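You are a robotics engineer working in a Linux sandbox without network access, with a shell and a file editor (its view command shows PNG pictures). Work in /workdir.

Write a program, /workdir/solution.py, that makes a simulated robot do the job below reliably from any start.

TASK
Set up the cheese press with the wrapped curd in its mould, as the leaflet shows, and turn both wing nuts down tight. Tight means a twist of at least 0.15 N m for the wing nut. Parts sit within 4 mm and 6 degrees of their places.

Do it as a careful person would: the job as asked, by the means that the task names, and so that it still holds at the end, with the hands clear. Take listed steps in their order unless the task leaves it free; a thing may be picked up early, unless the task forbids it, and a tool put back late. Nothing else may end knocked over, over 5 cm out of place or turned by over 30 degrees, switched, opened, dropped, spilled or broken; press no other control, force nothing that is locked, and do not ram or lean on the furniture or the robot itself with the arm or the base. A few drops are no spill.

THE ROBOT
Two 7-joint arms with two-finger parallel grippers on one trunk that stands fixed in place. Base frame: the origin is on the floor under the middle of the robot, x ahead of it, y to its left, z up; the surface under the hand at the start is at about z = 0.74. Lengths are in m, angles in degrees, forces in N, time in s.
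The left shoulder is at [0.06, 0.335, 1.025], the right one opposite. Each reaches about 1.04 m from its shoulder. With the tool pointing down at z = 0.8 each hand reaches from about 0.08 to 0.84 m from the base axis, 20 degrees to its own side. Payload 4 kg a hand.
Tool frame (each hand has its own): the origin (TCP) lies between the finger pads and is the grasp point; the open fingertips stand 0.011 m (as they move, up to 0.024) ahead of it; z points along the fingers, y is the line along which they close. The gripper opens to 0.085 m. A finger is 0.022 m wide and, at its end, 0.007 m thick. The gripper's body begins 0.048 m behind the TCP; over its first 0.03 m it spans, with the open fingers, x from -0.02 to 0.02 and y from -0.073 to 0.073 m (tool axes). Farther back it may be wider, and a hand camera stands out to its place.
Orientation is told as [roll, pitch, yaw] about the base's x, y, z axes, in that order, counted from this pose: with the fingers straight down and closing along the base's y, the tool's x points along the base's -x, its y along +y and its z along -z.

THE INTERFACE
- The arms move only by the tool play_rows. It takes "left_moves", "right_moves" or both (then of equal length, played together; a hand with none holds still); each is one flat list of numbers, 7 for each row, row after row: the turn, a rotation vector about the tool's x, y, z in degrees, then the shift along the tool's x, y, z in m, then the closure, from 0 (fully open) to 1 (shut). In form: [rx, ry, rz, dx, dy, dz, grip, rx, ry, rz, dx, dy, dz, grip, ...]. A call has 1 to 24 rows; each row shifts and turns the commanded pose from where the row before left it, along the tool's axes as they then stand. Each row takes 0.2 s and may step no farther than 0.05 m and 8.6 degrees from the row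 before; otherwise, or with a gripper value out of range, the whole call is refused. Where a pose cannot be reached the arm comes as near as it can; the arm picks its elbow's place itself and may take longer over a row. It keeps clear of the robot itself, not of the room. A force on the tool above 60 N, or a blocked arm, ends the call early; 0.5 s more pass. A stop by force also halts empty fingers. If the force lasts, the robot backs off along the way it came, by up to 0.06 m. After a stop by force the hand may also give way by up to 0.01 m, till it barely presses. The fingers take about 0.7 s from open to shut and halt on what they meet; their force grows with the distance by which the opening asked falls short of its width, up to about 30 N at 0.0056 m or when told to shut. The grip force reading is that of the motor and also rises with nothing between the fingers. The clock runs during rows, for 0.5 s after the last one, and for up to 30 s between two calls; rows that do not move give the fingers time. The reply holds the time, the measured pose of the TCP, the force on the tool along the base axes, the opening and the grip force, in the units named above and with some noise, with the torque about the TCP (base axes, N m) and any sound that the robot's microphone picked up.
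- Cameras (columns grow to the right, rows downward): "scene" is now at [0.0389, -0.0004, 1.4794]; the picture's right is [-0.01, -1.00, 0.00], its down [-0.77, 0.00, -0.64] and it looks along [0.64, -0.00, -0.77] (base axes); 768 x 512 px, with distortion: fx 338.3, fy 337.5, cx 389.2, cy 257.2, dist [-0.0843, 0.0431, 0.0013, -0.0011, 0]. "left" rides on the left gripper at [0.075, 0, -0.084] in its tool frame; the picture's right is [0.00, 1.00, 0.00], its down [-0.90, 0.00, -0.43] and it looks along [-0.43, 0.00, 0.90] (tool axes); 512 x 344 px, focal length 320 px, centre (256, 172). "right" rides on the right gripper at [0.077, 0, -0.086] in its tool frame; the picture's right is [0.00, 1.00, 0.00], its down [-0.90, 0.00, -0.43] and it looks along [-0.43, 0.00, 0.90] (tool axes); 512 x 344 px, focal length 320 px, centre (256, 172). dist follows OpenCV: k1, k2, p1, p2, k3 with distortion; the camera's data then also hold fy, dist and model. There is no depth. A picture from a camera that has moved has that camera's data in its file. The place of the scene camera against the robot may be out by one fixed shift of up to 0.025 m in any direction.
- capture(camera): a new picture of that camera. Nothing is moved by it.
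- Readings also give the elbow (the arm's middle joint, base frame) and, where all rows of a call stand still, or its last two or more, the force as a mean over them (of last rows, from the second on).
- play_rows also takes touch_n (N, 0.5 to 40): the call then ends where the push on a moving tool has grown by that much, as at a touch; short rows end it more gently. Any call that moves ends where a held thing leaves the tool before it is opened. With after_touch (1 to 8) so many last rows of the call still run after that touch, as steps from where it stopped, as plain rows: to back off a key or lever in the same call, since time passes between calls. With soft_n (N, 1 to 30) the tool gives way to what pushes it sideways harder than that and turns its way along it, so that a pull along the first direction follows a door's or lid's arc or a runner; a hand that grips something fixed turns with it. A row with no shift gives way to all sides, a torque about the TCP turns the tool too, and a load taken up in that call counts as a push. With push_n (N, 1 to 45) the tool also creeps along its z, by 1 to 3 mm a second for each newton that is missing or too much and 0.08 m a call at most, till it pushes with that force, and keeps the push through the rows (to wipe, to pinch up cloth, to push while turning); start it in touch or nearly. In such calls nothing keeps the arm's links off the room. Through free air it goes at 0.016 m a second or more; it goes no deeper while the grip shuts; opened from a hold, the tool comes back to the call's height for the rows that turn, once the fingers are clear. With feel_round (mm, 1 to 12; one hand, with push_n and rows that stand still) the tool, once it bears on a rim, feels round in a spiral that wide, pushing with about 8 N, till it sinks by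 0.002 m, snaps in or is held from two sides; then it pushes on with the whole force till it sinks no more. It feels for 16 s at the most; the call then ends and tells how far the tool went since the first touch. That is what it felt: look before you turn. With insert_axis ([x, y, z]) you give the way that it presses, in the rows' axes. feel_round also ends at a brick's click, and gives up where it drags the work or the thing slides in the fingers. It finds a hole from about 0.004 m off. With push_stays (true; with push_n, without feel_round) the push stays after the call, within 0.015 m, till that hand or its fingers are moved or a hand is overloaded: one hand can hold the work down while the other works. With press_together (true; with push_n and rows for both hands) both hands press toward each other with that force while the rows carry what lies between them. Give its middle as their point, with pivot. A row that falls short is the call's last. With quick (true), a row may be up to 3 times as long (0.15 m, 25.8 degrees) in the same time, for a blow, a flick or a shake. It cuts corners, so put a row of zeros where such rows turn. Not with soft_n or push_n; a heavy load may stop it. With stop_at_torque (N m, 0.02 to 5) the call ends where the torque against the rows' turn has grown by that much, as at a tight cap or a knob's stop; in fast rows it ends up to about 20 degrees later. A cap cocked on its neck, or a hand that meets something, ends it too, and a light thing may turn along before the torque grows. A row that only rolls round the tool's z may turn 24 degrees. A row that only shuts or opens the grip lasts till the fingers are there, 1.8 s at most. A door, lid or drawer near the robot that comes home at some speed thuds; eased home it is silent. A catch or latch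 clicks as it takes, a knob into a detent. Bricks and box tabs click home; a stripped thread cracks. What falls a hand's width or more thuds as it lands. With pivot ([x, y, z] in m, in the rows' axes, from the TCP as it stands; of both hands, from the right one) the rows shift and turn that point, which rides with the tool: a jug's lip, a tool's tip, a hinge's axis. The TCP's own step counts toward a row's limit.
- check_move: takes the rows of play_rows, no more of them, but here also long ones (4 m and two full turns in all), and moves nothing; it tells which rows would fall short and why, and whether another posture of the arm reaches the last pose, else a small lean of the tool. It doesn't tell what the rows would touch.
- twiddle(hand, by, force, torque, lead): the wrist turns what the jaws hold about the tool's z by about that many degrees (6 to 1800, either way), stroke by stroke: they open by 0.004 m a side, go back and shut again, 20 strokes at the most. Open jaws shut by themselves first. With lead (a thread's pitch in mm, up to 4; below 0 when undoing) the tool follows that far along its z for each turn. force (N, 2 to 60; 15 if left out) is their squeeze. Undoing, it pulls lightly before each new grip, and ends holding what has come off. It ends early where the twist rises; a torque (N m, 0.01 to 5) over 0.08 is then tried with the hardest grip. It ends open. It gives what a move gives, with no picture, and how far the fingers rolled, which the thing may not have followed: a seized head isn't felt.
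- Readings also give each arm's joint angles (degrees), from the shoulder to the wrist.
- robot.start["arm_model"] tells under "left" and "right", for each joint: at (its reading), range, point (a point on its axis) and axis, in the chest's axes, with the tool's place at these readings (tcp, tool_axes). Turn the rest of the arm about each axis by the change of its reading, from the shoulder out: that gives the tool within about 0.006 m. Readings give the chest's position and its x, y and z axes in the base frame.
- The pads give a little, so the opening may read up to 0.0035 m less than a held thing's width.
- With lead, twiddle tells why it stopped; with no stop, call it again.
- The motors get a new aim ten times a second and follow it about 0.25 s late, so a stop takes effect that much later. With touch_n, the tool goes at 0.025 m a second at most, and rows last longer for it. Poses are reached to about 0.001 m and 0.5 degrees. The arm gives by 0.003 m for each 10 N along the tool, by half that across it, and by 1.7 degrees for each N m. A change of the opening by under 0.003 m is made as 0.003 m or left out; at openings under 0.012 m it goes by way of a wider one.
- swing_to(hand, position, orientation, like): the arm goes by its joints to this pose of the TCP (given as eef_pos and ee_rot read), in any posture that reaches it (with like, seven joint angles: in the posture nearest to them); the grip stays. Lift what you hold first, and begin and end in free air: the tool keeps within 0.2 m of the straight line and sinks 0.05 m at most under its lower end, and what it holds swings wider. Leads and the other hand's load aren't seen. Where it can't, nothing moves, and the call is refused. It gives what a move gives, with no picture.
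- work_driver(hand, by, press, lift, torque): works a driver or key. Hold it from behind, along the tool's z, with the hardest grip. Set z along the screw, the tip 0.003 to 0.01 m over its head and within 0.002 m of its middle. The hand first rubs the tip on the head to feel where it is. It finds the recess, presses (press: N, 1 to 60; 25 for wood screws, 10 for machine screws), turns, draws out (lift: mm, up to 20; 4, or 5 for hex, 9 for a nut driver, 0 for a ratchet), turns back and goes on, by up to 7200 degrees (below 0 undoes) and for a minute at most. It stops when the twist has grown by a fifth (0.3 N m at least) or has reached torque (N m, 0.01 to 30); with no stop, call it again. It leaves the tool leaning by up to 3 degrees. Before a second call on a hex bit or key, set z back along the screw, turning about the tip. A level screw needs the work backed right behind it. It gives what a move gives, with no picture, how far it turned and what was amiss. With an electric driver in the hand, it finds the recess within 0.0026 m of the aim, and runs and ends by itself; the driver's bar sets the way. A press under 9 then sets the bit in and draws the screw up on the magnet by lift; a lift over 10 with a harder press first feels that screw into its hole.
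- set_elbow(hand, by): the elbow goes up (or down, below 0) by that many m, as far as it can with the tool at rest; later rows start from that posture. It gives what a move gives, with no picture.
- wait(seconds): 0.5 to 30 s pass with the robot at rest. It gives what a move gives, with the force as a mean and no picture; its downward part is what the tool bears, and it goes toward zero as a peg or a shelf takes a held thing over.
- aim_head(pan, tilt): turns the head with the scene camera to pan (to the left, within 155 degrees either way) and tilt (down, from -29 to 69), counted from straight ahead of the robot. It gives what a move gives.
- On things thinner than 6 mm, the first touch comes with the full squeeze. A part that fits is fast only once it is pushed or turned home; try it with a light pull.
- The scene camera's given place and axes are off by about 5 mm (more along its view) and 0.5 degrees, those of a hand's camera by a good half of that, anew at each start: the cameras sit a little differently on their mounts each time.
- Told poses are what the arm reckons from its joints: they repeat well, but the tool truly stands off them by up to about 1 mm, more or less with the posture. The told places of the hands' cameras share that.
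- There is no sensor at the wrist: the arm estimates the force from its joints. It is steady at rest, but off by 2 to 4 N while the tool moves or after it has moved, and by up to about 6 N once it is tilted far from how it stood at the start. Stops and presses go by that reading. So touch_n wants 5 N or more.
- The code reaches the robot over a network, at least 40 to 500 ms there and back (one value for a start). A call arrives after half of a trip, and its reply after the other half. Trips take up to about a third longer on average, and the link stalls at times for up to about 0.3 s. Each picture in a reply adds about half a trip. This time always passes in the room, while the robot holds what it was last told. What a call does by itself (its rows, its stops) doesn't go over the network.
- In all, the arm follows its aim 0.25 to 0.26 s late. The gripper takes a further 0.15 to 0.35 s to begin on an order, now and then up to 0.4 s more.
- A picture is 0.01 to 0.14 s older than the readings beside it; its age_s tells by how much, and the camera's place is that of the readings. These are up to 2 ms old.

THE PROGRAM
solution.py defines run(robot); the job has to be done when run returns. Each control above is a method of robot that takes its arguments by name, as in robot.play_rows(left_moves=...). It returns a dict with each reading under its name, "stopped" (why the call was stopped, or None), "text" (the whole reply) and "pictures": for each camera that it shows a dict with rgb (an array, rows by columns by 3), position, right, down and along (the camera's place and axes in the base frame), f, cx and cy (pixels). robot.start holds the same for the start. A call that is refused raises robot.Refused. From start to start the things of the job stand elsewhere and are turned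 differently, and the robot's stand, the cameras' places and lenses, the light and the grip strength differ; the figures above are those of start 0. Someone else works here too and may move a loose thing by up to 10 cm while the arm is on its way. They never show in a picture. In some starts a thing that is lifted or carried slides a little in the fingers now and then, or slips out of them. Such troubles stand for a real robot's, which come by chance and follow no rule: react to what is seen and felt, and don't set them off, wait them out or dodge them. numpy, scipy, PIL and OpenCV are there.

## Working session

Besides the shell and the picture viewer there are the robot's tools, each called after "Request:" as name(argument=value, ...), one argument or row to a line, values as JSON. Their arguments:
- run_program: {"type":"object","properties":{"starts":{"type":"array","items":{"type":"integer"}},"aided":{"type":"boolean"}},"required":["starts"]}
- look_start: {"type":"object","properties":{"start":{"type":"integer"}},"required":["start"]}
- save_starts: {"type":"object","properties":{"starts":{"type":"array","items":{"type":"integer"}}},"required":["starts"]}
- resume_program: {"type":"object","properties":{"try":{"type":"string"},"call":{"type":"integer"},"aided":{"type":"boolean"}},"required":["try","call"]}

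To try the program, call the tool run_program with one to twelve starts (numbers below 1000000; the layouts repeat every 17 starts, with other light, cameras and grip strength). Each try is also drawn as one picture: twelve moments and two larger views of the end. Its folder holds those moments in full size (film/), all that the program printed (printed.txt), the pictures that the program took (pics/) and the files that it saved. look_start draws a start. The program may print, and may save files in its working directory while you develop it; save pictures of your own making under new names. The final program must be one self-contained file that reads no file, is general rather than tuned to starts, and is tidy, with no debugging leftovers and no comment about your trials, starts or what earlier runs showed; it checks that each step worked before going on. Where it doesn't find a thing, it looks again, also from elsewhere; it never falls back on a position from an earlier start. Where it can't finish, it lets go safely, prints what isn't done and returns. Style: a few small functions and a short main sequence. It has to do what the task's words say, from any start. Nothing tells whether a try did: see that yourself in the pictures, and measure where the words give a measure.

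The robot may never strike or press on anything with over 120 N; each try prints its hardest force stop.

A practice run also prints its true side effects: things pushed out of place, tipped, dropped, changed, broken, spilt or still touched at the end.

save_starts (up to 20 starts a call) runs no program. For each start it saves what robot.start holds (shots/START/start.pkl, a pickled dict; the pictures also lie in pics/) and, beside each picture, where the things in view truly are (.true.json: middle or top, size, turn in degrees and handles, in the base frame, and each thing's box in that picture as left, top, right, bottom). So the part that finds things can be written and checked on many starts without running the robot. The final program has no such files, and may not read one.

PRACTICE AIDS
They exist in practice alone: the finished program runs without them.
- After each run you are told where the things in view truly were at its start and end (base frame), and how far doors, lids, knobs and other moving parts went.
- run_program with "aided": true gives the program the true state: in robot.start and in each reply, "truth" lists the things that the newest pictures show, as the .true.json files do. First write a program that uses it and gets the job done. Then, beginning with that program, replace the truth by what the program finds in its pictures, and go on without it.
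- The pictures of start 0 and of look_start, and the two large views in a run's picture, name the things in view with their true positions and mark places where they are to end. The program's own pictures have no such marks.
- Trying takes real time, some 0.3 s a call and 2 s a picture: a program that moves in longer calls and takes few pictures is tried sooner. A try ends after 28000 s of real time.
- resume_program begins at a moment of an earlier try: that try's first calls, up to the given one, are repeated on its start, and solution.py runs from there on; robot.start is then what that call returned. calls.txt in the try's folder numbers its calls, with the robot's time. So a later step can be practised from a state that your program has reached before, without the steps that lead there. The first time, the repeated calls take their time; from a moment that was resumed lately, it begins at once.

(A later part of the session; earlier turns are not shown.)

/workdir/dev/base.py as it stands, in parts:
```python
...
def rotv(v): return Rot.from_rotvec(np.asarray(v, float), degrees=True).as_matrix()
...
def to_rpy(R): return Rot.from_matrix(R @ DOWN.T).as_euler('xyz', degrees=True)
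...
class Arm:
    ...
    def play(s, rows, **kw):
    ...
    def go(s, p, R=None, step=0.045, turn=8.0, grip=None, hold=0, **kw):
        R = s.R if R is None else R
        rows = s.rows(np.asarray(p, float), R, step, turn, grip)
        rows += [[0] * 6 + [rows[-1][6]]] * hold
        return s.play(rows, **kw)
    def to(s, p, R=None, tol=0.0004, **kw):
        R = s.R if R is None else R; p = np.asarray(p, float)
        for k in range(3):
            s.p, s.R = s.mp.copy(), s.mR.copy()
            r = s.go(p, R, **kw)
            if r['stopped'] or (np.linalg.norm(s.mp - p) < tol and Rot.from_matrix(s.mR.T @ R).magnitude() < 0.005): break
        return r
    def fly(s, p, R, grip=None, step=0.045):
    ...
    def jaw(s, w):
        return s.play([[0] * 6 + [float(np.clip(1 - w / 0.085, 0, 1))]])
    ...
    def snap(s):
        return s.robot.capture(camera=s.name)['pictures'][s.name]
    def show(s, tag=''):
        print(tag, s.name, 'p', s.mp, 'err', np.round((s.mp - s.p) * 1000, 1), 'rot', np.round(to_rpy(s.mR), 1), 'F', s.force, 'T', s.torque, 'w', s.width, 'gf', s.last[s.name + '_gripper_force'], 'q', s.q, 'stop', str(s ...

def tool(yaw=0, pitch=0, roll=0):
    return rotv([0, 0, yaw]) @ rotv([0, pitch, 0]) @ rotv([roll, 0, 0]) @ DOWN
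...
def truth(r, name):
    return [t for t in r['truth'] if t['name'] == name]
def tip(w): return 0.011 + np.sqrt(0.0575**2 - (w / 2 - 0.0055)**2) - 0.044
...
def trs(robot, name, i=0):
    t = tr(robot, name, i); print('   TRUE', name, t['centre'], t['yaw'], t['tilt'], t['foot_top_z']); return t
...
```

```bash
cd /workdir; ls runs; ls runs/012_start0; tail -30 runs/012_start0/calls.txt; cat dev/e7.py dev/e8.py; ls shots/0 shots/0/pics; cat shots/0/pics/000_scene.true.json
```

```text
002_start7
003_start0
004_start0
005_start0
006_start0
007_start0
008_start0
009_start0
010_start0
011_start0
012_start0
calls.txt
film
film.png
pics
printed.txt
solution.py
341 467.9 s play_rows
342 472.2 s play_rows
343 472.5 s capture
344 474.3 s play_rows
345 477.3 s play_rows
346 478.9 s play_rows
347 482.0 s play_rows
348 483.6 s play_rows
349 486.6 s play_rows
350 488.1 s play_rows
351 491.0 s play_rows
352 491.2 s capture
353 492.5 s play_rows
354 492.7 s capture
355 494.0 s play_rows
356 494.3 s capture
357 495.5 s play_rows
358 495.7 s capture
359 497.0 s play_rows
360 497.2 s capture
361 498.4 s play_rows
362 498.7 s capture
363 499.9 s play_rows
364 500.1 s capture
365 501.4 s play_rows
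366 501.6 s capture
367 502.9 s play_rows
368 503.1 s capture
369 503.5 s capture
370 503.8 s capture
def near(robot, p):
    ts = truth(robot.capture(camera='scene'), 'wing nut') + truth(robot.capture(camera='right'), 'wing nut')
    t = min(ts, key=lambda t: np.linalg.norm(np.array(t['centre']) - p)); print('   TRUE nut', t['centre'], t['yaw'], t['tilt'], t['foot_top_z']); return t
def extra(A): print('      ', [l for l in A.last['text'].split('\n') if not any(k in l for k in ('_eef', '_ee_', '_contact', '_torque:', '_gripper', '_joint', '_elbow', 'chest', 'head pan', 'clock'))])
def run(robot):
    L, A = Arm(robot, 'left'), Arm(robot, 'right')
    n = np.array([0.581, -0.108, 0.76])
    R = tool(158 - 180)
    A.fly([n[0], n[1], 0.83], R, grip=1 - 0.03 / 0.085)
    A.to([n[0], n[1], 0.752 + tip(0.018)], R); A.snap(); A.jaw(0); A.show('grip')
    A.go([n[0], n[1], 0.945]); near(robot, n)
    rod = np.array([0.3507, -0.074, 0.904]); R = tool(0)
    A.fly([rod[0], rod[1], 0.945], R); A.to([rod[0], rod[1], 0.94], R, tol=0.0003); A.show('over'); near(robot, rod)
    A.go([rod[0], rod[1], 0.92], touch_n=5); A.show('touch'); extra(A); near(robot, rod)
    for k in range(3):
        A.play([[0, 0, 20, 0, 0, 0, 1]] * 5, push_n=5); A.show('turn'); extra(A)
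    near(robot, rod); trs(robot, 'cheese press base')
    A.jaw(0.05); near(robot, rod)
    A.play([[0, 0, -22.5, 0, 0, 0, A.grip]] * 8); A.jaw(0); A.show('regrip'); near(robot, rod)
    A.take(robot.twiddle(hand='right', by=720, force=20, lead=1.25, torque=0.2)); A.show('twiddle'); extra(A); near(robot, rod); trs(robot, 'cheese press base')
def near(robot, p):
    ts = truth(robot.capture(camera='right'), 'wing nut')
    t = min(ts, key=lambda t: np.linalg.norm(np.array(t['centre']) - p)); print('   TRUE nut', t['centre'], t['yaw'], t['tilt'], t['foot_top_z']); return t
def extra(A): print('      ', [l for l in A.last['text'].split('\n') if not any(k in l for k in ('_eef', '_ee_', '_contact', '_torque:', '_gripper', '_joint', '_elbow', 'chest', 'head pan', 'clock', 'allow'))])
def run(robot):
    L, A = Arm(robot, 'left'), Arm(robot, 'right')
    rod = np.array([0.3505, -0.076, 0.914])
    A.jaw(0.052); op = A.grip
    A.fly(rod, tool(-30 - 30)); A.show('x')
    A.fly(rod, tool(-120 + 0)); A.show('x')
    A.play([[0, 0, -22.5, 0, 0, 0, op]] * 8); A.show('start')
    for k in range(16):
        A.jaw(0.0); z0 = A.mp[2]; T0 = A.torque[2]
        r = A.play([[0, 0, 15, 0, 0, 0.00125 / 24, 1]] * 12, stop_at_torque=0.2); A.show('stroke %d T0 %.2f' % (k, T0)); extra(A)
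        if k % 2 or r['stopped']: near(robot, rod)
        if r['stopped']: break
        A.jaw(0.052)
        A.play([[0, 0, -22.5, 0, 0, 0, op]] * 8)
    A.take(robot.wait(seconds=1)); A.show('wait'); extra(A)
    for k in range(6):
        A.play([[0, 0, 3, 0, 0, 0, 1]] * 2); A.show('more'); near(robot, rod)
    trs(robot, 'pressing bar'); trs(robot, 'cheese press base')
shots/0:
pics
start.pkl

shots/0/pics:
000_left.json
000_left.png
000_left.true.json
000_right.json
000_right.png
000_right.true.json
000_scene.json
000_scene.png
000_scene.true.json
{"time_s": 0.0, "things": [{"name": "cheese press base", "centre": [0.632, -0.018, 0.831], "size": [0.21, 0.13, 0.164], "yaw": -87.0, "tilt": 0, "foot_top_z": [0.749, 0.913], "box": [355, 207, 435, 273]}, {"name": "drip dish", "centre": [0.63, 0.207, 0.758], "size": [0.108, 0.108, 0.018], "yaw": -87.0, "tilt": 0, "foot_top_z": [0.749, 0.767], "box": [292, 236, 332, 270]}, {"name": "cheese mould", "centre": [0.662, -0.192, 0.782], "size": [0.059, 0.059, 0.066], "yaw": -87.0, "tilt": 0, "foot_top_z": [0.749, 0.815], "box": [443, 221, 469, 253]}, {"name": "wrapped curd", "centre": [0.495, -0.312, 0.769], "size": [0.049, 0.049, 0.04], "yaw": -176.0, "tilt": 0, "foot_top_z": [0.749, 0.789], "box": [499, 278, 523, 301]}, {"name": "wooden follower", "centre": [0.468, 0.231, 0.769], "size": [0.05, 0.05, 0.04], "yaw": -164.0, "tilt": 0, "foot_top_z": [0.749, 0.789], "box": [283, 293, 305, 313]}, {"name": "push block", "centre": [0.473, 0.105, 0.766], "size": [0.04, 0.04, 0.034], "yaw": -175.0, "tilt": 0, "foot_top_z": [0.749, 0.783], "box": [335, 289, 353, 310]}, {"name": "pressing bar", "centre": [0.518, -0.025, 0.768], "size": [0.196, 0.032, 0.018], "yaw": -87.0, "tilt": 0, "foot_top_z": [0.759, 0.777], "box": [358, 274, 437, 293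]}, {"name": "wing nut", "centre": [0.494, -0.175, 0.758], "size": [0.04, 0.018, 0.023], "yaw": 42.0, "tilt": 90, "foot_top_z": [0.749, 0.767], "box": [450, 286, 465, 299]}, {"name": "wing nut", "centre": [0.637, -0.291, 0.758], "size": [0.04, 0.018, 0.023], "yaw": -81.0, "tilt": 90, "foot_top_z": [0.749, 0.767], "box": [485, 244, 499, 254]}, {"name": "teal t-shirt", "centre": [0.608, -0.589, 0.775], "corners": [[0.66, -0.675, 0.799], [0.705, -0.592, 0.771], [0.591, -0.466, 0.745], [0.494, -0.559, 0.743]], "top_z": 0.843, "own_corners": [[0.633, -0.649, 0.741], [0.586, -0.599, 0.741], [0.619, -0.483, 0.741], [0.648, -0.565, 0.741]], "lies_open": 0.17, "neck": [0.63, -0.573, 0.817], "box": [554, 224, 637, 295]}, {"name": "cheese press parts board", "centre": [0.603, -0.02, 0.749], "size": [0.62, 0.26, 0.019], "yaw": -87.0, "tilt": 0, "foot_top_z": [0.74, 0.759], "box": [273, 224, 513, 311]}]}
```

```bash
cd /workdir; cat runs/012_start0/printed.txt | cut -c1-220 | tail -80; ls runs/003_start0/pics | head -50
```

```text
[ 11.6264  25.0677 -40.0072 108.3634  19.761   53.6042 125.0927]
swung right p [ 0.3499 -0.0756  0.9539] err [-0.4  0.6  0.4] rot [ -0.1   0.1 -24. ] F [ 0.  -1.1 -0.3] T [ 0.09 -0.06 -0.15] w 0.0522 gf 0.1 q [ 21.9  18.4 -24.8 104.6   8.8  59.  105.9] stop None t 409.4
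   fly [ 12.  25. -40. 108.  20.  54. 125.] 0.0 -30
start right p [ 0.3499 -0.0762  0.9135] err [-0.4 -0.   0. ] rot [0.  0.1 5.9] F [ 0.9 -1.5  0.4] T [0.38 0.04 0.04] w 0.0522 gf 0.1 q [ 17.   23.2 -32.1 108.6  15.1  52.5 129.6] stop None t 413.8
shut z 0.9137 yaw 6.0 F [ 1.2 -2.8  0.6] Tz 0.09 w 0.0181 q3,7 -32.0 129.7 t 415.3
stroke 0 z 0.9131 yaw -174.2 F [-2.7 -5.4  3.2] Tz 0.13 w 0.0181 q3,7 69.1 1.9 t 418.6
shut z 0.9123 yaw 5.8 F [-0.2 -3.1  0.9] Tz -0.13 w 0.0181 q3,7 -69.2 104.6 t 425.3
stroke 1 z 0.9116 yaw -174.2 F [-2.5 -4.3  0.4] Tz -0.11 w 0.0181 q3,7 41.5 -15.5 t 429.8
shut z 0.9114 yaw 5.8 F [ 0.7 -3.4  0.5] Tz 0.04 w 0.0181 q3,7 -91.2 86.8 t 436.1
stroke 2 z 0.9104 yaw -174.5 F [-0.6 -4.2  0. ] Tz 0.13 w 0.0181 q3,7 41.9 -15.0 t 439.6
   TRUE nut [0.351, -0.076, 0.897] 6.0 0 [0.886, 0.909]
shut z 0.9105 yaw 6.1 F [ 0.5 -4.1  0.1] Tz 0.09 w 0.0181 q3,7 -91.2 87.1 t 446.0
stroke 3 z 0.9096 yaw -174.4 F [ 2.6 -4.4  2.7] Tz 0.03 w 0.0181 q3,7 42.0 -14.8 t 449.5
shut z 0.9094 yaw 6.0 F [ 1.  -2.7  0. ] Tz -0.14 w 0.0181 q3,7 -90.9 87.1 t 456.1
stroke 4 z 0.9084 yaw -174.1 F [ 3.6 -3.7  2.6] Tz 0.02 w 0.0181 q3,7 42.2 -14.4 t 460.8
shut z 0.9078 yaw 6.0 F [ 0.1 -3.6  1.3] Tz 0.01 w 0.0181 q3,7 -90.6 87.0 t 467.9
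stroke 5 z 0.9068 yaw -174.1 F [ 0.1 -4.2  0.2] Tz 0.25 w 0.0181 q3,7 42.4 -14.0 t 472.2
   TRUE nut [0.351, -0.076, 0.895] -172.0 0 [0.884, 0.907]
shut z 0.9065 yaw 5.9 F [ 1.2 -2.8 -0.1] Tz 0.06 w 0.0181 q3,7 -90.3 86.9 t 478.9
stroke 6 z 0.9058 yaw -174.3 F [ 0.8 -4.9  0.2] Tz 0.03 w 0.0181 q3,7 42.6 -14.0 t 482.0
shut z 0.9054 yaw 6.0 F [ 0.  -3.4  1.2] Tz -0.21 w 0.0181 q3,7 -90.3 86.8 t 488.1
stroke 7 z 0.9045 yaw -81.2 F [ 1.2 -1.9  0.3] Tz 0.16 w 0.0178 q3,7 -29.8 43.1 t 491.0
       ['stopped in row 7 (right hand): the torque grew by the amount asked; the commanded pose is now the measured one']
   TRUE nut [0.35, -0.076, 0.894] -74.0 0 [0.883, 0.906]
more z 0.9045 yaw -86.9 F [ 0.2 -0.3  1.2] Tz 0.23 w 0.0178 q3,7 -28.4 38.2 t 492.5
   TRUE nut [0.35, -0.076, 0.894] -79.0 0 [0.883, 0.906]
more z 0.9045 yaw -93.0 F [ 0.2 -0.6  0.9] Tz 0.19 w 0.0178 q3,7 -26.8 33.0 t 494.0
   TRUE nut [0.35, -0.076, 0.894] -85.0 0 [0.883, 0.906]
more z 0.9044 yaw -98.9 F [0.2 0.4 0.7] Tz 0.14 w 0.0178 q3,7 -25.3 27.8 t 495.5
   TRUE nut [0.35, -0.076, 0.894] -91.0 0 [0.883, 0.906]
more z 0.9044 yaw -105.2 F [-0.2 -0.1 -0.2] Tz 0.25 w 0.0178 q3,7 -23.7 22.3 t 497.0
   TRUE nut [0.35, -0.076, 0.894] -98.0 0 [0.883, 0.906]
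more z 0.9044 yaw -111.1 F [ 0.5 -1.2  0.2] Tz 0.27 w 0.0178 q3,7 -22.2 17.2 t 498.4
   TRUE nut [0.35, -0.076, 0.894] -104.0 0 [0.883, 0.906]
more z 0.9044 yaw -117.0 F [ 0.3 -1.6  0.4] Tz 0.2 w 0.0178 q3,7 -20.8 12.0 t 499.9
   TRUE nut [0.35, -0.076, 0.894] -109.0 0 [0.883, 0.906]
more z 0.9044 yaw -122.8 F [ 0.3 -0.2  0.6] Tz 0.14 w 0.0178 q3,7 -19.3 6.9 t 501.4
   TRUE nut [0.35, -0.076, 0.894] -115.0 0 [0.883, 0.906]
more z 0.9043 yaw -128.9 F [ 0.1 -0.3  0.2] Tz 0.03 w 0.0178 q3,7 -17.8 1.6 t 502.9
   TRUE nut [0.35, -0.076, 0.894] -121.0 0 [0.883, 0.906]
   TRUE pressing bar [0.348, 0.001, 0.873] -88.0 2 [0.861, 0.886]
   TRUE cheese press base [0.348, 0.002, 0.822] -88.0 0 [0.74, 0.904]
000_left.json
000_left.png
000_right.json
000_right.png
000_scene.json
000_scene.png
003_right.json
003_right.png
006_right.json
006_right.png
008_right.json
008_right.png
010_right.json
010_right.png
015_right.json
015_right.png
020_right.json
020_right.png
025_right.json
025_right.png
030_right.json
030_right.png
037_left.json
037_left.png
041_left.json
041_left.png
047_left.json
047_left.png
052_left.json
052_left.png
055_left.json
055_left.png
057_left.json
057_left.png
060_left.json
060_left.png
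062_left.json
062_left.png
```

View /workdir/start0/pics/000_scene.png

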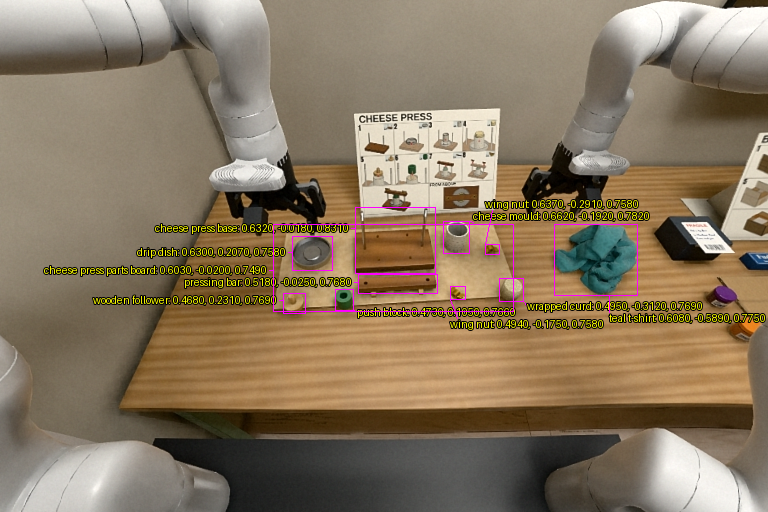

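View /workdir/runs/012_start0/film.png

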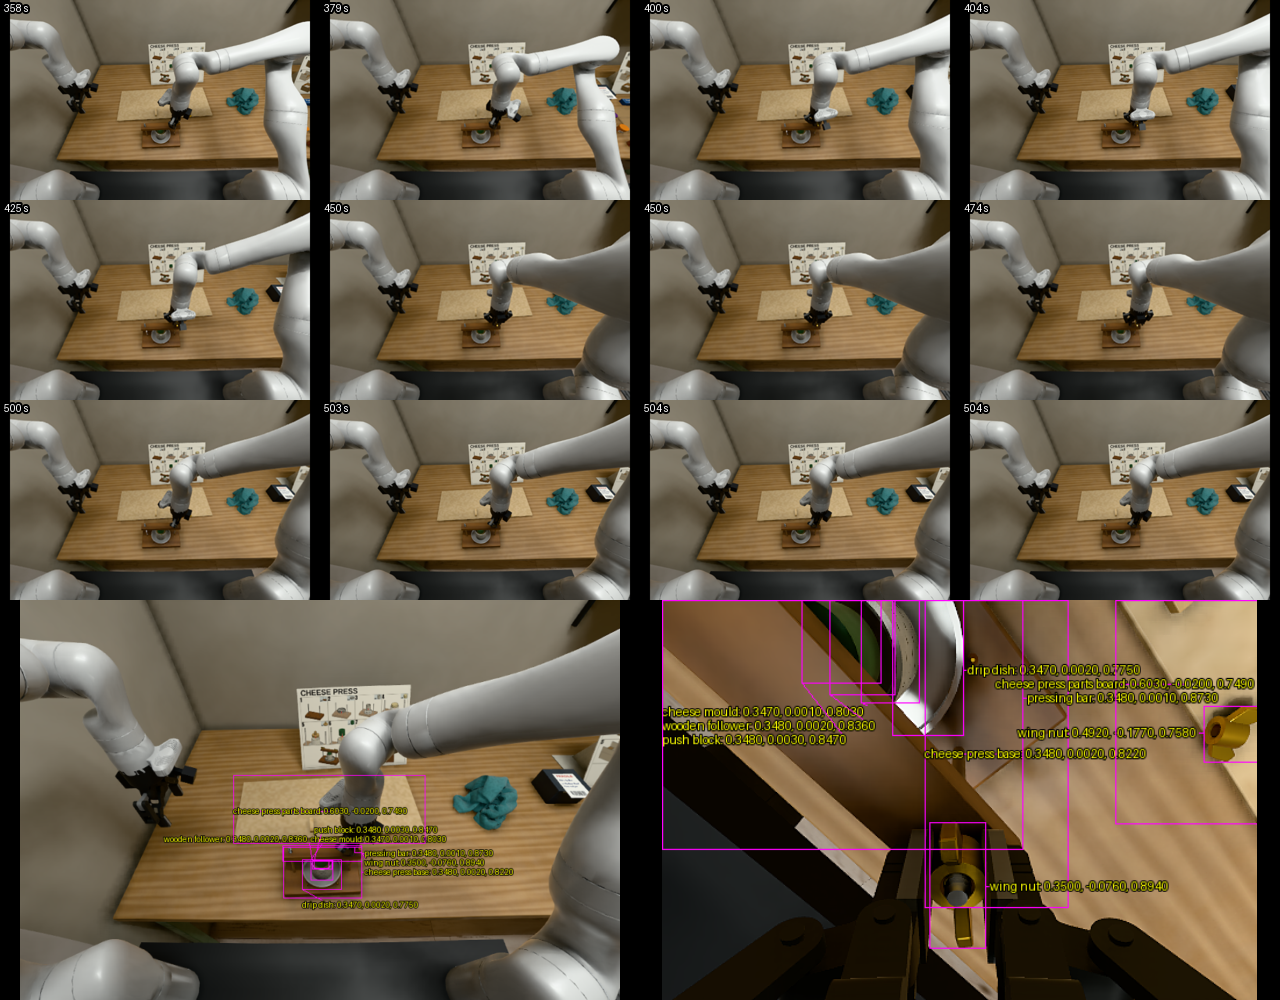

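```bash
cd /workdir; cat > dev/e10.py <<'EOF'
def near(robot, p):
    ts = truth(robot.capture(camera='right'), 'wing nut')
    t = min(ts, key=lambda t: np.linalg.norm(np.array(t['centre']) - p)); return t
def extra(A):
    x = [l for l in A.last['text'].split('\n') if not any(k in l for k in ('_eef', '_ee_', '_contact', '_torque:', '_gripper', '_joint', '_elbow', 'chest', 'head pan', 'clock', 'allow', 'mean force'))]
    if x: print('      ', x)
def brief(A, tag, t=None): print(tag, 'z', A.mp[2], 'yaw', round(to_rpy(A.mR)[2], 1), 'F', A.force, 'T', A.torque, 'w', A.width, 'q3,7', A.q[2], A.q[6], '' if t is None else (t['centre'], t['yaw'], t['foot_top_z'])); extra(A)
def run(robot):
    L, A = Arm(robot, 'left'), Arm(robot, 'right')
    rod = np.array([0.3503, -0.0762, 0.9105])
    A.jaw(0.052); op = A.grip
    A.to(rod); trs(robot, 'pressing bar')
    for s in range(3):
        t = near(robot, rod); yaw = t['yaw'] % 180 - 180 + (180 if t['yaw'] % 180 < 30 else 0)
        A.fly(rod, tool(yaw)); A.to(rod, tool(yaw))
        A.jaw(0.0); brief(A, 'shut', near(robot, rod))
        for k in range(12):
            r = A.play([[0, 0, 5, 0, 0, 0, 1]] * 3, stop_at_torque=0.8); brief(A, 'turn', near(robot, rod))
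            if r['stopped']: break
        trs(robot, 'pressing bar'); trs(robot, 'cheese press base')
        A.jaw(0.052)
        if r['stopped']: break
    brief(A, 'end', near(robot, rod))
EOF
cat dev/base.py dev/e10.py > solution.py
```

```text
(no output)
```

Request:
resume_program(
  try="012_start0",
  call=370,
  aided=true,
)

```text
start 0: the program ran to its end; ended at 603 s after 106 calls; force stops 0; side effects: none; picture: runs/013_start0/film.png
truly, at the start (base frame, m): cheese press base middle [0.632, -0.018, 0.831], turned -87.0 degrees; drip dish middle [0.63, 0.207, 0.758], turned -87.0 degrees; cheese mould middle [0.662, -0.192, 0.782], turned -87.0 degrees; wrapped curd middle [0.495, -0.312, 0.769], turned -176.0 degrees; wooden follower middle [0.468, 0.231, 0.769], turned -164.0 degrees; push block middle [0.473, 0.105, 0.766], turned -175.0 degrees; pressing bar middle [0.518, -0.025, 0.768], turned -87.0 degrees; wing nut middle [0.494, -0.175, 0.758], turned 42.0 degrees; wing nut middle [0.637, -0.291, 0.758], turned -81.0 degrees; teal t-shirt middle [0.608, -0.589, 0.775], its own corners (two of the hem, then the upper outer ends) [[0.633, -0.649, 0.741], [0.586, -0.599, 0.741], [0.619, -0.483, 0.741], [0.648, -0.565, 0.741]], the middle of its top edge [0.63, -0.573, 0.817], 17% lying open; cheese press parts board middle [0.603, -0.02, 0.749], turned -87.0 degrees
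truly, at the end (base frame, m): cheese press base middle [0.348, 0.002, 0.822], turned -88.0 degrees; drip dish middle [0.347, 0.002, 0.775], turned -87.0 degrees; cheese mould middle [0.347, 0.001, 0.803], turned -87.0 degrees; wooden follower middle [0.348, 0.002, 0.836], turned -165.0 degrees; push block middle [0.348, 0.002, 0.847], turned -175.0 degrees; pressing bar middle [0.348, 0.001, 0.873], turned -88.0 degrees; wing nut middle [0.492, -0.177, 0.758], turned 42.0 degrees; wing nut middle [0.35, -0.076, 0.892], turned 60.0 degrees; cheese press parts board middle [0.603, -0.02, 0.749], turned -87.0 degrees
 z 0.9106 yaw 73.9 F [-0.9 -4.2  0.3] T [0.25 0.03 0.05] w 0.0181 q3,7 18.2 -138.6 ([0.35, -0.076, 0.893], -106.0, [0.882, 0.905])
turn z 0.9106 yaw 59.0 F [-1.2 -3.4  0.4] T [-0.04 -0.07 -0.01] w 0.0181 q3,7 21.7 -152.0 ([0.35, -0.076, 0.893], -120.0, [0.882, 0.905])
   TRUE pressing bar [0.347, 0.001, 0.873] -88.0 0 [0.863, 0.883]
   TRUE cheese press base [0.348, 0.002, 0.822] -88.0 0 [0.74, 0.904]
   fly [ 12.  25. -40. 109.  20.  53.  -2.] 0.0 -180
shut z 0.9107 yaw -121.2 F [ 0.7 -1.  -0.1] T [ 0.11 -0.38  0.  ] w 0.0181 q3,7 -19.8 8.5 ([0.35, -0.076, 0.893], -121.0, [0.882, 0.905])
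turn z 0.9107 yaw -135.9 F [ 0.3 -1.9  0.4] T [ 0.38 -0.46 -0.1 ] w 0.0181 q3,7 -16.2 -4.6 ([0.35, -0.076, 0.893], -135.0, [0.882, 0.905])
turn z 0.9106 yaw -150.9 F [-0.3 -1.4  0.7] T [ 0.18 -0.31 -0.08] w 0.0181 q3,7 -12.7 -17.7 ([0.35, -0.076, 0.893], -150.0, [0.881, 0.904])
turn z 0.9106 yaw -165.9 F [ 0.1 -0.6  0.8] T [ 0.06 -0.39 -0.13] w 0.0181 q3,7 -9.2 -31.0 ([0.35, -0.076, 0.893], -165.0, [0.881, 0.904])
turn z 0.9105 yaw 179.0 F [1.  0.5 0.3] T [-0.06 -0.31 -0.16] w 0.0181 q3,7 -5.8 -44.4 ([0.35, -0.076, 0.893], 180.0, [0.881, 0.904])
turn z 0.9105 yaw 164.1 F [-0.3 -1.3 -0.2] T [ 0.29 -0.07  0.05] w 0.0181 q3,7 -2.4 -57.7 ([0.35, -0.076, 0.893], 165.0, [0.881, 0.904])
turn z 0.9104 yaw 149.1 F [-0.3 -1.3  0.5] T [ 0.03 -0.06  0.1 ] w 0.0181 q3,7 1.0 -71.0 ([0.35, -0.076, 0.893], 150.0, [0.881, 0.904])
turn z 0.9104 yaw 134.1 F [ 0.9 -0.5 -0.1] T [0.09 0.16 0.22] w 0.0181 q3,7 4.5 -84.7 ([0.35, -0.076, 0.893], 135.0, [0.881, 0.904])
turn z 0.9103 yaw 119.1 F [ 0.3 -1.   0.1] T [ 0.13 -0.06 -0.13] w 0.0181 q3,7 7.9 -98.0 ([0.35, -0.076, 0.893], 120.0, [0.881, 0.904])
turn z 0.9103 yaw 103.9 F [ 0.2 -1.9  0.5] T [ 0.37 -0.08  0.12] w 0.0181 q3,7 11.3 -111.6 ([0.35, -0.076, 0.893], 105.0, [0.881, 0.904])
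turn z 0.91 yaw 89.3 F [ 1.4 -0.5  0.2] T [0.12 0.07 0.11] w 0.0181 q3,7 14.8 -125.0 ([0.35, -0.076, 0.893], 90.0, [0.881, 0.904])
turn z 0.91 yaw 74.1 F [ 0.4 -1.2  0.4] T [ 0.37 -0.11  0.02] w 0.0181 q3,7 18.2 -138.4 ([0.35, -0.076, 0.892], 75.0, [0.881, 0.904])
turn z 0.9099 yaw 59.2 F [ 0.8 -0.8  0. ] T [ 0.14 -0.07  0.09] w 0.0181 q3,7 21.7 -151.5 ([0.35, -0.076, 0.892], 60.0, [0.881, 0.904])
   TRUE pressing bar [0.348, 0.001, 0.873] -88.0 1 [0.862, 0.884]
   TRUE cheese press base [0.348, 0.002, 0.822] -88.0 0 [0.74, 0.904]
end z 0.9105 yaw 59.3 F [ 0.4 -1.1  0. ] T [ 0.23 -0.1   0.15] w 0.0522 q3,7 21.7 -151.5 ([0.35, -0.076, 0.892], 60.0, [0.881, 0.904])
```

```bash
cd /workdir; cat runs/013_start0/printed.txt | cut -c1-200 | head -40
```

```text
   TRUE pressing bar [0.348, 0.001, 0.873] -89.0 0 [0.864, 0.882]
   fly [ 12.  25. -40. 109.  20.  53.  -2.] 0.0 -8
shut z 0.9105 yaw -120.9 F [ 0.8 -1.9  0.6] T [ 0.31 -0.28 -0.2 ] w 0.0181 q3,7 -19.8 8.5 ([0.35, -0.076, 0.894], -121.0, [0.883, 0.906])
turn z 0.9104 yaw -135.8 F [ 0.9 -1.1 -0.2] T [ 0.27 -0.16 -0.08] w 0.0181 q3,7 -16.2 -4.6 ([0.35, -0.076, 0.894], -136.0, [0.883, 0.906])
turn z 0.9102 yaw -150.9 F [ 2.2 -0.4 -0.2] T [ 0.26 -0.3   0.02] w 0.0181 q3,7 -12.6 -18.0 ([0.35, -0.076, 0.894], -151.0, [0.883, 0.906])
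turn z 0.9101 yaw -165.9 F [ 1.4 -2.9 -0.1] T [ 0.19 -0.21  0.08] w 0.0181 q3,7 -9.1 -31.3 ([0.35, -0.076, 0.894], -166.0, [0.883, 0.906])
turn z 0.9101 yaw 179.1 F [ 2.  -3.8  0.8] T [ 0.22 -0.33  0.12] w 0.0181 q3,7 -5.6 -44.8 ([0.35, -0.076, 0.894], 179.0, [0.883, 0.906])
turn z 0.91 yaw 163.9 F [ 2.4 -3.   0.4] T [ 0.2  -0.14  0.05] w 0.0181 q3,7 -2.1 -58.4 ([0.35, -0.076, 0.894], 164.0, [0.883, 0.906])
turn z 0.91 yaw 149.0 F [ 0.1 -4.   2. ] T [ 0.26 -0.22  0.2 ] w 0.0181 q3,7 1.3 -71.8 ([0.35, -0.076, 0.894], 149.0, [0.882, 0.906])
turn z 0.9099 yaw 134.0 F [ 0.2 -4.3  0.5] T [ 0.27 -0.23  0.1 ] w 0.0181 q3,7 4.7 -85.2 ([0.35, -0.076, 0.894], 134.0, [0.882, 0.905])
turn z 0.9099 yaw 118.8 F [-0.1 -4.1 -0.2] T [ 0.17 -0.31  0.07] w 0.0181 q3,7 8.1 -98.6 ([0.35, -0.076, 0.894], 119.0, [0.882, 0.905])
turn z 0.9098 yaw 104.2 F [ 0.9 -4.1  0. ] T [ 0.23 -0.13 -0.02] w 0.0181 q3,7 11.4 -111.8 ([0.35, -0.076, 0.894], 104.0, [0.882, 0.905])
turn z 0.9097 yaw 89.2 F [ 0.3 -4.1  1.1] T [ 0.   -0.29  0.06] w 0.0181 q3,7 14.9 -125.3 ([0.35, -0.076, 0.894], 89.0, [0.882, 0.905])
turn z 0.9098 yaw 73.9 F [ 0.8 -4.1  1.2] T [ 0.2  -0.11  0.06] w 0.0181 q3,7 18.5 -139.0 ([0.35, -0.076, 0.894], 74.0, [0.882, 0.905])
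turn z 0.9097 yaw 59.2 F [ 2.  -3.6 -0.5] T [-0.01  0.18  0.03] w 0.0181 q3,7 22.0 -152.1 ([0.35, -0.076, 0.894], 59.0, [0.882, 0.905])
   TRUE pressing bar [0.348, 0.001, 0.873] -89.0 0 [0.864, 0.882]
   TRUE cheese press base [0.348, 0.002, 0.822] -88.0 0 [0.74, 0.904]
   fly [ 12.  25. -40. 109.  20.  53.  -2.] 0.0 -180
shut z 0.9109 yaw -120.8 F [ 0.7 -1.7  1.2] T [ 0.27 -0.21 -0.01] w 0.0181 q3,7 -19.9 8.8 ([0.35, -0.076, 0.894], 59.0, [0.882, 0.905])
turn z 0.9109 yaw -136.1 F [ 0.5 -1.9 -0.1] T [ 0.38 -0.07  0.23] w 0.0181 q3,7 -16.2 -4.8 ([0.35, -0.076, 0.894], 44.0, [0.882, 0.905])
turn z 0.9108 yaw -151.1 F [-0.2 -0.6  0.8] T [ 0.18 -0.14  0.23] w 0.0181 q3,7 -12.6 -18.2 ([0.35, -0.076, 0.894], 29.0, [0.882, 0.905])
turn z 0.9108 yaw -165.7 F [ 0.2 -0.1  0. ] T [ 0.11 -0.19  0.04] w 0.0181 q3,7 -9.2 -31.2 ([0.35, -0.076, 0.894], 14.0, [0.882, 0.905])
turn z 0.9107 yaw 179.1 F [ 0.5 -0.7  0.7] T [ 0.15 -0.22 -0.11] w 0.0181 q3,7 -5.7 -44.8 ([0.35, -0.076, 0.893], -1.0, [0.882, 0.905])
turn z 0.9106 yaw 164.0 F [ 0.  -3.5 -0.4] T [ 0.25 -0.36  0.17] w 0.0181 q3,7 -2.3 -58.3 ([0.35, -0.076, 0.893], -16.0, [0.882, 0.905])
turn z 0.9106 yaw 148.8 F [ 0.4 -3.7  0.1] T [ 0.   -0.18 -0.01] w 0.0181 q3,7 1.2 -71.6 ([0.35, -0.076, 0.893], -31.0, [0.882, 0.905])
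turn z 0.9105 yaw 133.9 F [-0.7 -4.6 -0.1] T [ 0.24 -0.32  0.05] w 0.0181 q3,7 4.6 -85.2 ([0.35, -0.076, 0.893], -46.0, [0.882, 0.905])
turn z 0.9105 yaw 119.0 F [-0.1 -3.9 -0.7] T [ 0.   -0.2   0.03] w 0.0181 q3,7 8.0 -98.6 ([0.35, -0.076, 0.893], -61.0, [0.882, 0.905])
turn z 0.9107 yaw 103.8 F [-0.3 -3.8  1.3] T [ 0.11 -0.16  0.07] w 0.0181 q3,7 11.4 -112.2 ([0.35, -0.076, 0.893], -76.0, [0.882, 0.905])
turn z 0.9107 yaw 88.9 F [ 0.4 -4.9  0.3] T [ 0.23 -0.02  0.19] w 0.0181 q3,7 14.8 -125.5 ([0.35, -0.076, 0.893], -91.0, [0.882, 0.905])
turn z 0.9106 yaw 73.9 F [-0.9 -4.2  0.3] T [0.25 0.03 0.05] w 0.0181 q3,7 18.2 -138.6 ([0.35, -0.076, 0.893], -106.0, [0.882, 0.905])
turn z 0.9106 yaw 59.0 F [-1.2 -3.4  0.4] T [-0.04 -0.07 -0.01] w 0.0181 q3,7 21.7 -152.0 ([0.35, -0.076, 0.893], -120.0, [0.882, 0.905])
   TRUE pressing bar [0.347, 0.001, 0.873] -88.0 0 [0.863, 0.883]
   TRUE cheese press base [0.348, 0.002, 0.822] -88.0 0 [0.74, 0.904]
   fly [ 12.  25. -40. 109.  20.  53.  -2.] 0.0 -180
shut z 0.9107 yaw -121.2 F [ 0.7 -1.  -0.1] T [ 0.11 -0.38  0.  ] w 0.0181 q3,7 -19.8 8.5 ([0.35, -0.076, 0.893], -121.0, [0.882, 0.905])
turn z 0.9107 yaw -135.9 F [ 0.3 -1.9  0.4] T [ 0.38 -0.46 -0.1 ] w 0.0181 q3,7 -16.2 -4.6 ([0.35, -0.076, 0.893], -135.0, [0.882, 0.905])
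turn z 0.9106 yaw -150.9 F [-0.3 -1.4  0.7] T [ 0.18 -0.31 -0.08] w 0.0181 q3,7 -12.7 -17.7 ([0.35, -0.076, 0.893], -150.0, [0.881, 0.904])
turn z 0.9106 yaw -165.9 F [ 0.1 -0.6  0.8] T [ 0.06 -0.39 -0.13] w 0.0181 q3,7 -9.2 -31.0 ([0.35, -0.076, 0.893], -165.0, [0.881, 0.904])
turn z 0.9105 yaw 179.0 F [1.  0.5 0.3] T [-0.06 -0.31 -0.16] w 0.0181 q3,7 -5.8 -44.4 ([0.35, -0.076, 0.893], 180.0, [0.881, 0.904])
turn z 0.9105 yaw 164.1 F [-0.3 -1.3 -0.2] T [ 0.29 -0.07  0.05] w 0.0181 q3,7 -2.4 -57.7 ([0.35, -0.076, 0.893], 165.0, [0.881, 0.904])
```

```bash
cd /workdir; tail -2 runs/013_start0/calls.txt; sed -i 's/range(3):\r//; s/for s in range(3)/for s in range(6)/; s/for k in range(12)/for k in range(4)/; s/\[\[0, 0, 5, 0, 0, 0, 1\]\] \* 3/[[0, 0, 5, 0, 0, 0, 1]] * 9/' dev/e10.py; cat dev/base.py dev/e10.py > solution.py
```

```text
475 602.2 s play_rows
476 602.5 s capture
```

Request:
resume_program(
  try="013_start0",
  call=476,
  aided=true,
)

```text
start 0: the program ran to its end; ended at 725 s after 92 calls; force stops 0; side effects: none; picture: runs/014_start0/film.png
truly, at the start (base frame, m): cheese press base middle [0.632, -0.018, 0.831], turned -87.0 degrees; drip dish middle [0.63, 0.207, 0.758], turned -87.0 degrees; cheese mould middle [0.662, -0.192, 0.782], turned -87.0 degrees; wrapped curd middle [0.495, -0.312, 0.769], turned -176.0 degrees; wooden follower middle [0.468, 0.231, 0.769], turned -164.0 degrees; push block middle [0.473, 0.105, 0.766], turned -175.0 degrees; pressing bar middle [0.518, -0.025, 0.768], turned -87.0 degrees; wing nut middle [0.494, -0.175, 0.758], turned 42.0 degrees; wing nut middle [0.637, -0.291, 0.758], turned -81.0 degrees; teal t-shirt middle [0.608, -0.589, 0.775], its own corners (two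 of the hem, then the upper outer ends) [[0.633, -0.649, 0.741], [0.586, -0.599, 0.741], [0.619, -0.483, 0.741], [0.648, -0.565, 0.741]], the middle of its top edge [0.63, -0.573, 0.817], 17% lying open; cheese press parts board middle [0.603, -0.02, 0.749], turned -87.0 degrees
truly, at the end (base frame, m): cheese press base middle [0.373, 0.001, 0.822], turned -107.0 degrees; drip dish middle [0.372, 0.002, 0.775], turned -106.0 degrees; cheese mould middle [0.373, 0.002, 0.803], turned -107.0 degrees; wooden follower middle [0.373, 0.002, 0.836], turned 177.0 degrees; push block middle [0.374, 0.003, 0.847], turned 167.0 degrees; pressing bar middle [0.374, 0.001, 0.874], turned -108.0 degrees; wing nut middle [0.492, -0.177, 0.758], turned 42.0 degrees; wing nut middle [0.35, -0.073, 0.89], turned -29.0 degrees; cheese press parts board middle [0.603, -0.02, 0.749], turned -87.0 degrees
T [ 0.11 -0.08 -0.08] w 0.0181 q3,7 -9.7 -30.0 ([0.349, -0.077, 0.891], 15.0, [0.88, 0.903])
turn z 0.91 yaw 149.9 F [ 0.6 -4.2  1.4] T [ 0.24 -0.15  0.25] w 0.0181 q3,7 0.8 -70.8 ([0.349, -0.077, 0.891], -30.0, [0.879, 0.902])
turn z 0.9098 yaw 105.1 F [ 0.4 -5.2  0.6] T [0.07 0.37 0.24] w 0.0181 q3,7 10.9 -110.7 ([0.349, -0.077, 0.891], -75.0, [0.879, 0.902])
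turn z 0.9098 yaw 60.1 F [-1.3 -2.1  0.9] T [0.04 0.02 0.03] w 0.0181 q3,7 21.3 -151.0 ([0.349, -0.077, 0.891], -119.0, [0.879, 0.902])
   TRUE pressing bar [0.348, 0.001, 0.874] -88.0 3 [0.859, 0.888]
   TRUE cheese press base [0.347, 0.001, 0.822] -89.0 0 [0.74, 0.904]
   fly [ 12.  25. -40. 109.  20.  53.  -0.] 0.0 -181
shut z 0.9105 yaw -118.9 F [-0.7 -0.3 -0.4] T [ 0.28  0.07 -0.01] w 0.0181 q3,7 -20.6 10.3 ([0.349, -0.077, 0.891], -119.0, [0.879, 0.902])
turn z 0.9103 yaw -163.9 F [ 0.  -0.8  0.1] T [ 0.13 -0.04  0.02] w 0.0181 q3,7 -9.8 -29.8 ([0.349, -0.077, 0.89], -164.0, [0.879, 0.902])
turn z 0.9099 yaw 151.1 F [ 0.9 -3.   0.3] T [ 0.   -0.03  0.08] w 0.0181 q3,7 0.5 -69.8 ([0.349, -0.077, 0.89], 151.0, [0.879, 0.902])
turn z 0.9097 yaw 105.9 F [-1.7 -4.   2.3] T [ 0.05 -0.05  0.05] w 0.0181 q3,7 10.9 -110.6 ([0.349, -0.077, 0.89], 106.0, [0.879, 0.902])
turn z 0.9095 yaw 61.0 F [-2.8 -5.3  2.1] T [-0.03 -0.08  0.16] w 0.0181 q3,7 21.2 -150.3 ([0.349, -0.077, 0.89], 61.0, [0.878, 0.901])
   TRUE pressing bar [0.348, 0.001, 0.874] -88.0 4 [0.858, 0.89]
   TRUE cheese press base [0.347, 0.001, 0.822] -89.0 0 [0.74, 0.904]
   fly [ 12.  25. -40. 109.  20.  53.  -0.] 0.0 -180
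shut z 0.9103 yaw -118.9 F [-0.4  0.   0. ] T [ 0.19 -0.09 -0.03] w 0.0181 q3,7 -20.5 9.9 ([0.35, -0.077, 0.89], 61.0, [0.878, 0.901])
turn z 0.9105 yaw -163.9 F [-0.4 -3.4  1. ] T [ 0.05  0.   -0.02] w 0.0181 q3,7 -9.9 -29.5 ([0.35, -0.077, 0.89], 16.0, [0.878, 0.901])
turn z 0.9104 yaw 151.1 F [-1.2 -5.2  0.4] T [ 0.16 -0.05  0.11] w 0.0166 q3,7 0.5 -69.8 ([0.35, -0.077, 0.89], -8.0, [0.878, 0.901])
turn z 0.9101 yaw 121.6 F [ 0.1 -1.4  0.1] T [ 0.11 -0.12  0.41] w 0.0181 q3,7 7.1 -96.6 ([0.35, -0.073, 0.89], -29.0, [0.878, 0.901])
       ['stopped in row 7 (right hand): the torque grew by the amount asked; the commanded pose is now the measured one']
   TRUE pressing bar [0.374, 0.001, 0.874] -108.0 4 [0.858, 0.891]
   TRUE cheese press base [0.373, 0.001, 0.822] -107.0 0 [0.74, 0.904]
end z 0.9102 yaw 121.0 F [ 0.3 -1.   0.1] T [ 0.11 -0.13  0.  ] w 0.0514 q3,7 7.2 -97.1 ([0.35, -0.073, 0.89], -29.0, [0.878, 0.901])
```

```bash
cd /workdir
cat dev/e6.py; sed -n 368,405p runs/013_start0/calls.txt
```

```text
def near(robot, p):
    ts = truth(robot.capture(camera='scene'), 'wing nut')
    t = min(ts, key=lambda t: np.linalg.norm(np.array(t['centre']) - p)); print('   TRUE nut', t['centre'], t['yaw'], t['tilt'], t['foot_top_z']); return t
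def run(robot):
    print('arm_model' in robot.start)
    L, A = Arm(robot, 'left'), Arm(robot, 'right')
    t = near(robot, [0.638, -0.293, 0.758]); n = np.array(t['centre'])
    a = np.radians(t['yaw'] - 90); z = np.array([np.cos(a), np.sin(a), 0])
    R = tool(t['yaw'] + 90)
    g = n + z * 0.010
    A.fly([g[0], g[1], 0.85], R, grip=1 - 0.052 / 0.085)
    A.to([g[0], g[1], 0.7497 + tip(0.040)], tol=0.0003); A.show('at')
    A.jaw(0.03); A.show('grip')
    A.go(A.p + 0.06 * up); A.show('lift')
    spot = np.array([0.58, -0.12, 0.85])
    A.fly(spot, tool(-90)); A.show('spot')
    for beta in (25, 50, 75):
        R = rotv([beta, 0, 0]) @ tool(-90)
        A.go(spot, R); A.show('tilt')
    A.snap(); near(robot, spot)
    A.go([spot[0], spot[1], 0.80]); A.go([spot[0], spot[1], 0.765], touch_n=5); A.show('down'); A.snap(); near(robot, spot)
    A.jaw(0.056); A.snap(); near(robot, spot)
    A.go(A.p + 0.09 * up - 0.02 * A.R[:, 2]); A.go(A.p, tool(-90)); A.show('back'); A.snap(); t = near(robot, spot)
    n = np.array(t['centre'])
    for yaw, pitch in ((-180, 0), (-90, 0), (-130, 30), (0, -30), (-45, 0)):
        R = tool(yaw, pitch); A.fly(view_pose(n, 0.16, R) + 0.01 * up, R); A.snap()
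    A.show('end')
368 503.1 s capture
369 503.5 s capture
370 503.8 s capture
371 505.5 s play_rows
372 506.4 s play_rows
373 507.4 s play_rows
374 508.3 s play_rows
375 508.6 s capture
376 508.9 s capture
377 509.9 s play_rows
378 510.9 s play_rows
379 512.4 s play_rows
380 512.6 s capture
381 514.1 s play_rows
382 514.3 s capture
383 515.8 s play_rows
384 516.0 s capture
385 517.5 s play_rows
386 517.7 s capture
387 519.2 s play_rows
388 519.4 s capture
389 520.9 s play_rows
390 521.1 s capture
391 522.6 s play_rows
392 522.8 s capture
393 524.3 s play_rows
394 524.5 s capture
395 525.9 s play_rows
396 526.1 s capture
397 527.6 s play_rows
398 527.8 s capture
399 529.2 s play_rows
400 529.5 s capture
401 530.9 s play_rows
402 531.1 s capture
403 532.6 s play_rows
404 532.8 s capture
405 533.1 s capture
```

```bash
cd /workdir; cat > dev/e11.py <<'EOF'
def near(robot, p, say=False):
    ts = truth(robot.capture(camera='right'), 'wing nut') or truth(robot.capture(camera='scene'), 'wing nut')
    t = min(ts, key=lambda t: np.linalg.norm(np.array(t['centre']) - p))
    if say: print('   TRUE nut', t['centre'], t['yaw'], t['tilt'], t['foot_top_z'])
    return t
def extra(A):
    x = [l for l in A.last['text'].split('\n') if not any(k in l for k in ('_eef', '_ee_', '_contact', '_torque:', '_gripper', '_joint', '_elbow', 'chest', 'head pan', 'clock', 'allow', 'mean force'))]
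    if x: print('      ', x)
def brief(A, tag, t=None): print(tag, 'z', A.mp[2], 'yaw', round(to_rpy(A.mR)[2], 1), 'F', A.force, 'T', A.torque, 'w', A.width, 'q3,7', A.q[2], A.q[6], '' if t is None else (t['centre'], t['yaw'], t['foot_top_z'])); extra(A)
def run(robot):
    L, A = Arm(robot, 'left'), Arm(robot, 'right')
    A.go(A.mp + 0.06 * up)
    n = np.array([0.492, -0.177, 0.758]); yaw = 42
    a = np.radians(yaw - 90); z = np.array([np.cos(a), np.sin(a), 0])
    R = tool(yaw + 90); g = n + z * 0.010
    A.fly([g[0], g[1], 0.96], R, grip=1 - 0.052 / 0.085)
    A.to([g[0], g[1], 0.7497 + tip(0.040)], tol=0.0003); A.show('at')
    A.jaw(0.03); A.show('grip'); A.snap()
    A.go(A.p + 0.08 * up)
    spot = np.array([0.58, -0.12, 0.85])
    A.fly(spot, tool(-90)); A.go(spot, rotv([75, 0, 0]) @ tool(-90))
    A.go([spot[0], spot[1], 0.80]); A.go([spot[0], spot[1], 0.765], touch_n=5); A.show('down')
    A.jaw(0.056); A.go(A.p + 0.09 * up - 0.02 * A.R[:, 2]); A.go(A.p, tool(-90)); t = near(robot, spot, True)
    n = np.array(t['centre']); R = tool(t['yaw'] % 180 - 180)
    A.fly([n[0], n[1], 0.83], R, grip=1 - 0.03 / 0.085)
    A.to([n[0], n[1], 0.754 + tip(0.018)], R); A.snap(); A.jaw(0); A.show('grip')
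    A.go([n[0], n[1], 0.96]); A.snap()
    rod = np.array([0.3455, 0.0795, 0.904]); R = tool(-30)
    A.fly([rod[0], rod[1], 0.96], R); A.to([rod[0], rod[1], 0.942], R, tol=0.0003); A.show('over'); near(robot, rod, True)
    A.go([rod[0], rod[1], 0.92], touch_n=5); A.show('touch'); near(robot, rod, True)
    for k in range(2):
        A.play([[0, 0, 18, 0, 0, 0, 1]] * 5, push_n=5); brief(A, 'turn', near(robot, rod))
    for s in range(14):
        A.jaw(0.052); t = near(robot, rod); zt = t['foot_top_z'][0]
        if zt < 0.8835: break
        yaw = (t['yaw'] + 120) % 180 - 120
        p = np.array([t['centre'][0], t['centre'][1], zt + 0.029])
        A.go(p); A.play([[0, 0, -(yaw - to_rpy(A.mR)[2]) % 360 / 8 - 45, 0, 0, 0, A.grip]] * 8 if 0 else [[0, 0, -22.5, 0, 0, 0, A.grip]] * 8)
        A.to(p); A.jaw(0)
        A.play([[0, 0, 22.5, 0, 0, 0.00125 / 16, 1]] * 8); brief(A, 'stroke', near(robot, rod))
    trs(robot, 'pressing bar'); trs(robot, 'cheese press base')
EOF
cat dev/base.py dev/e11.py > solution.py
```

```text
(no output)
```

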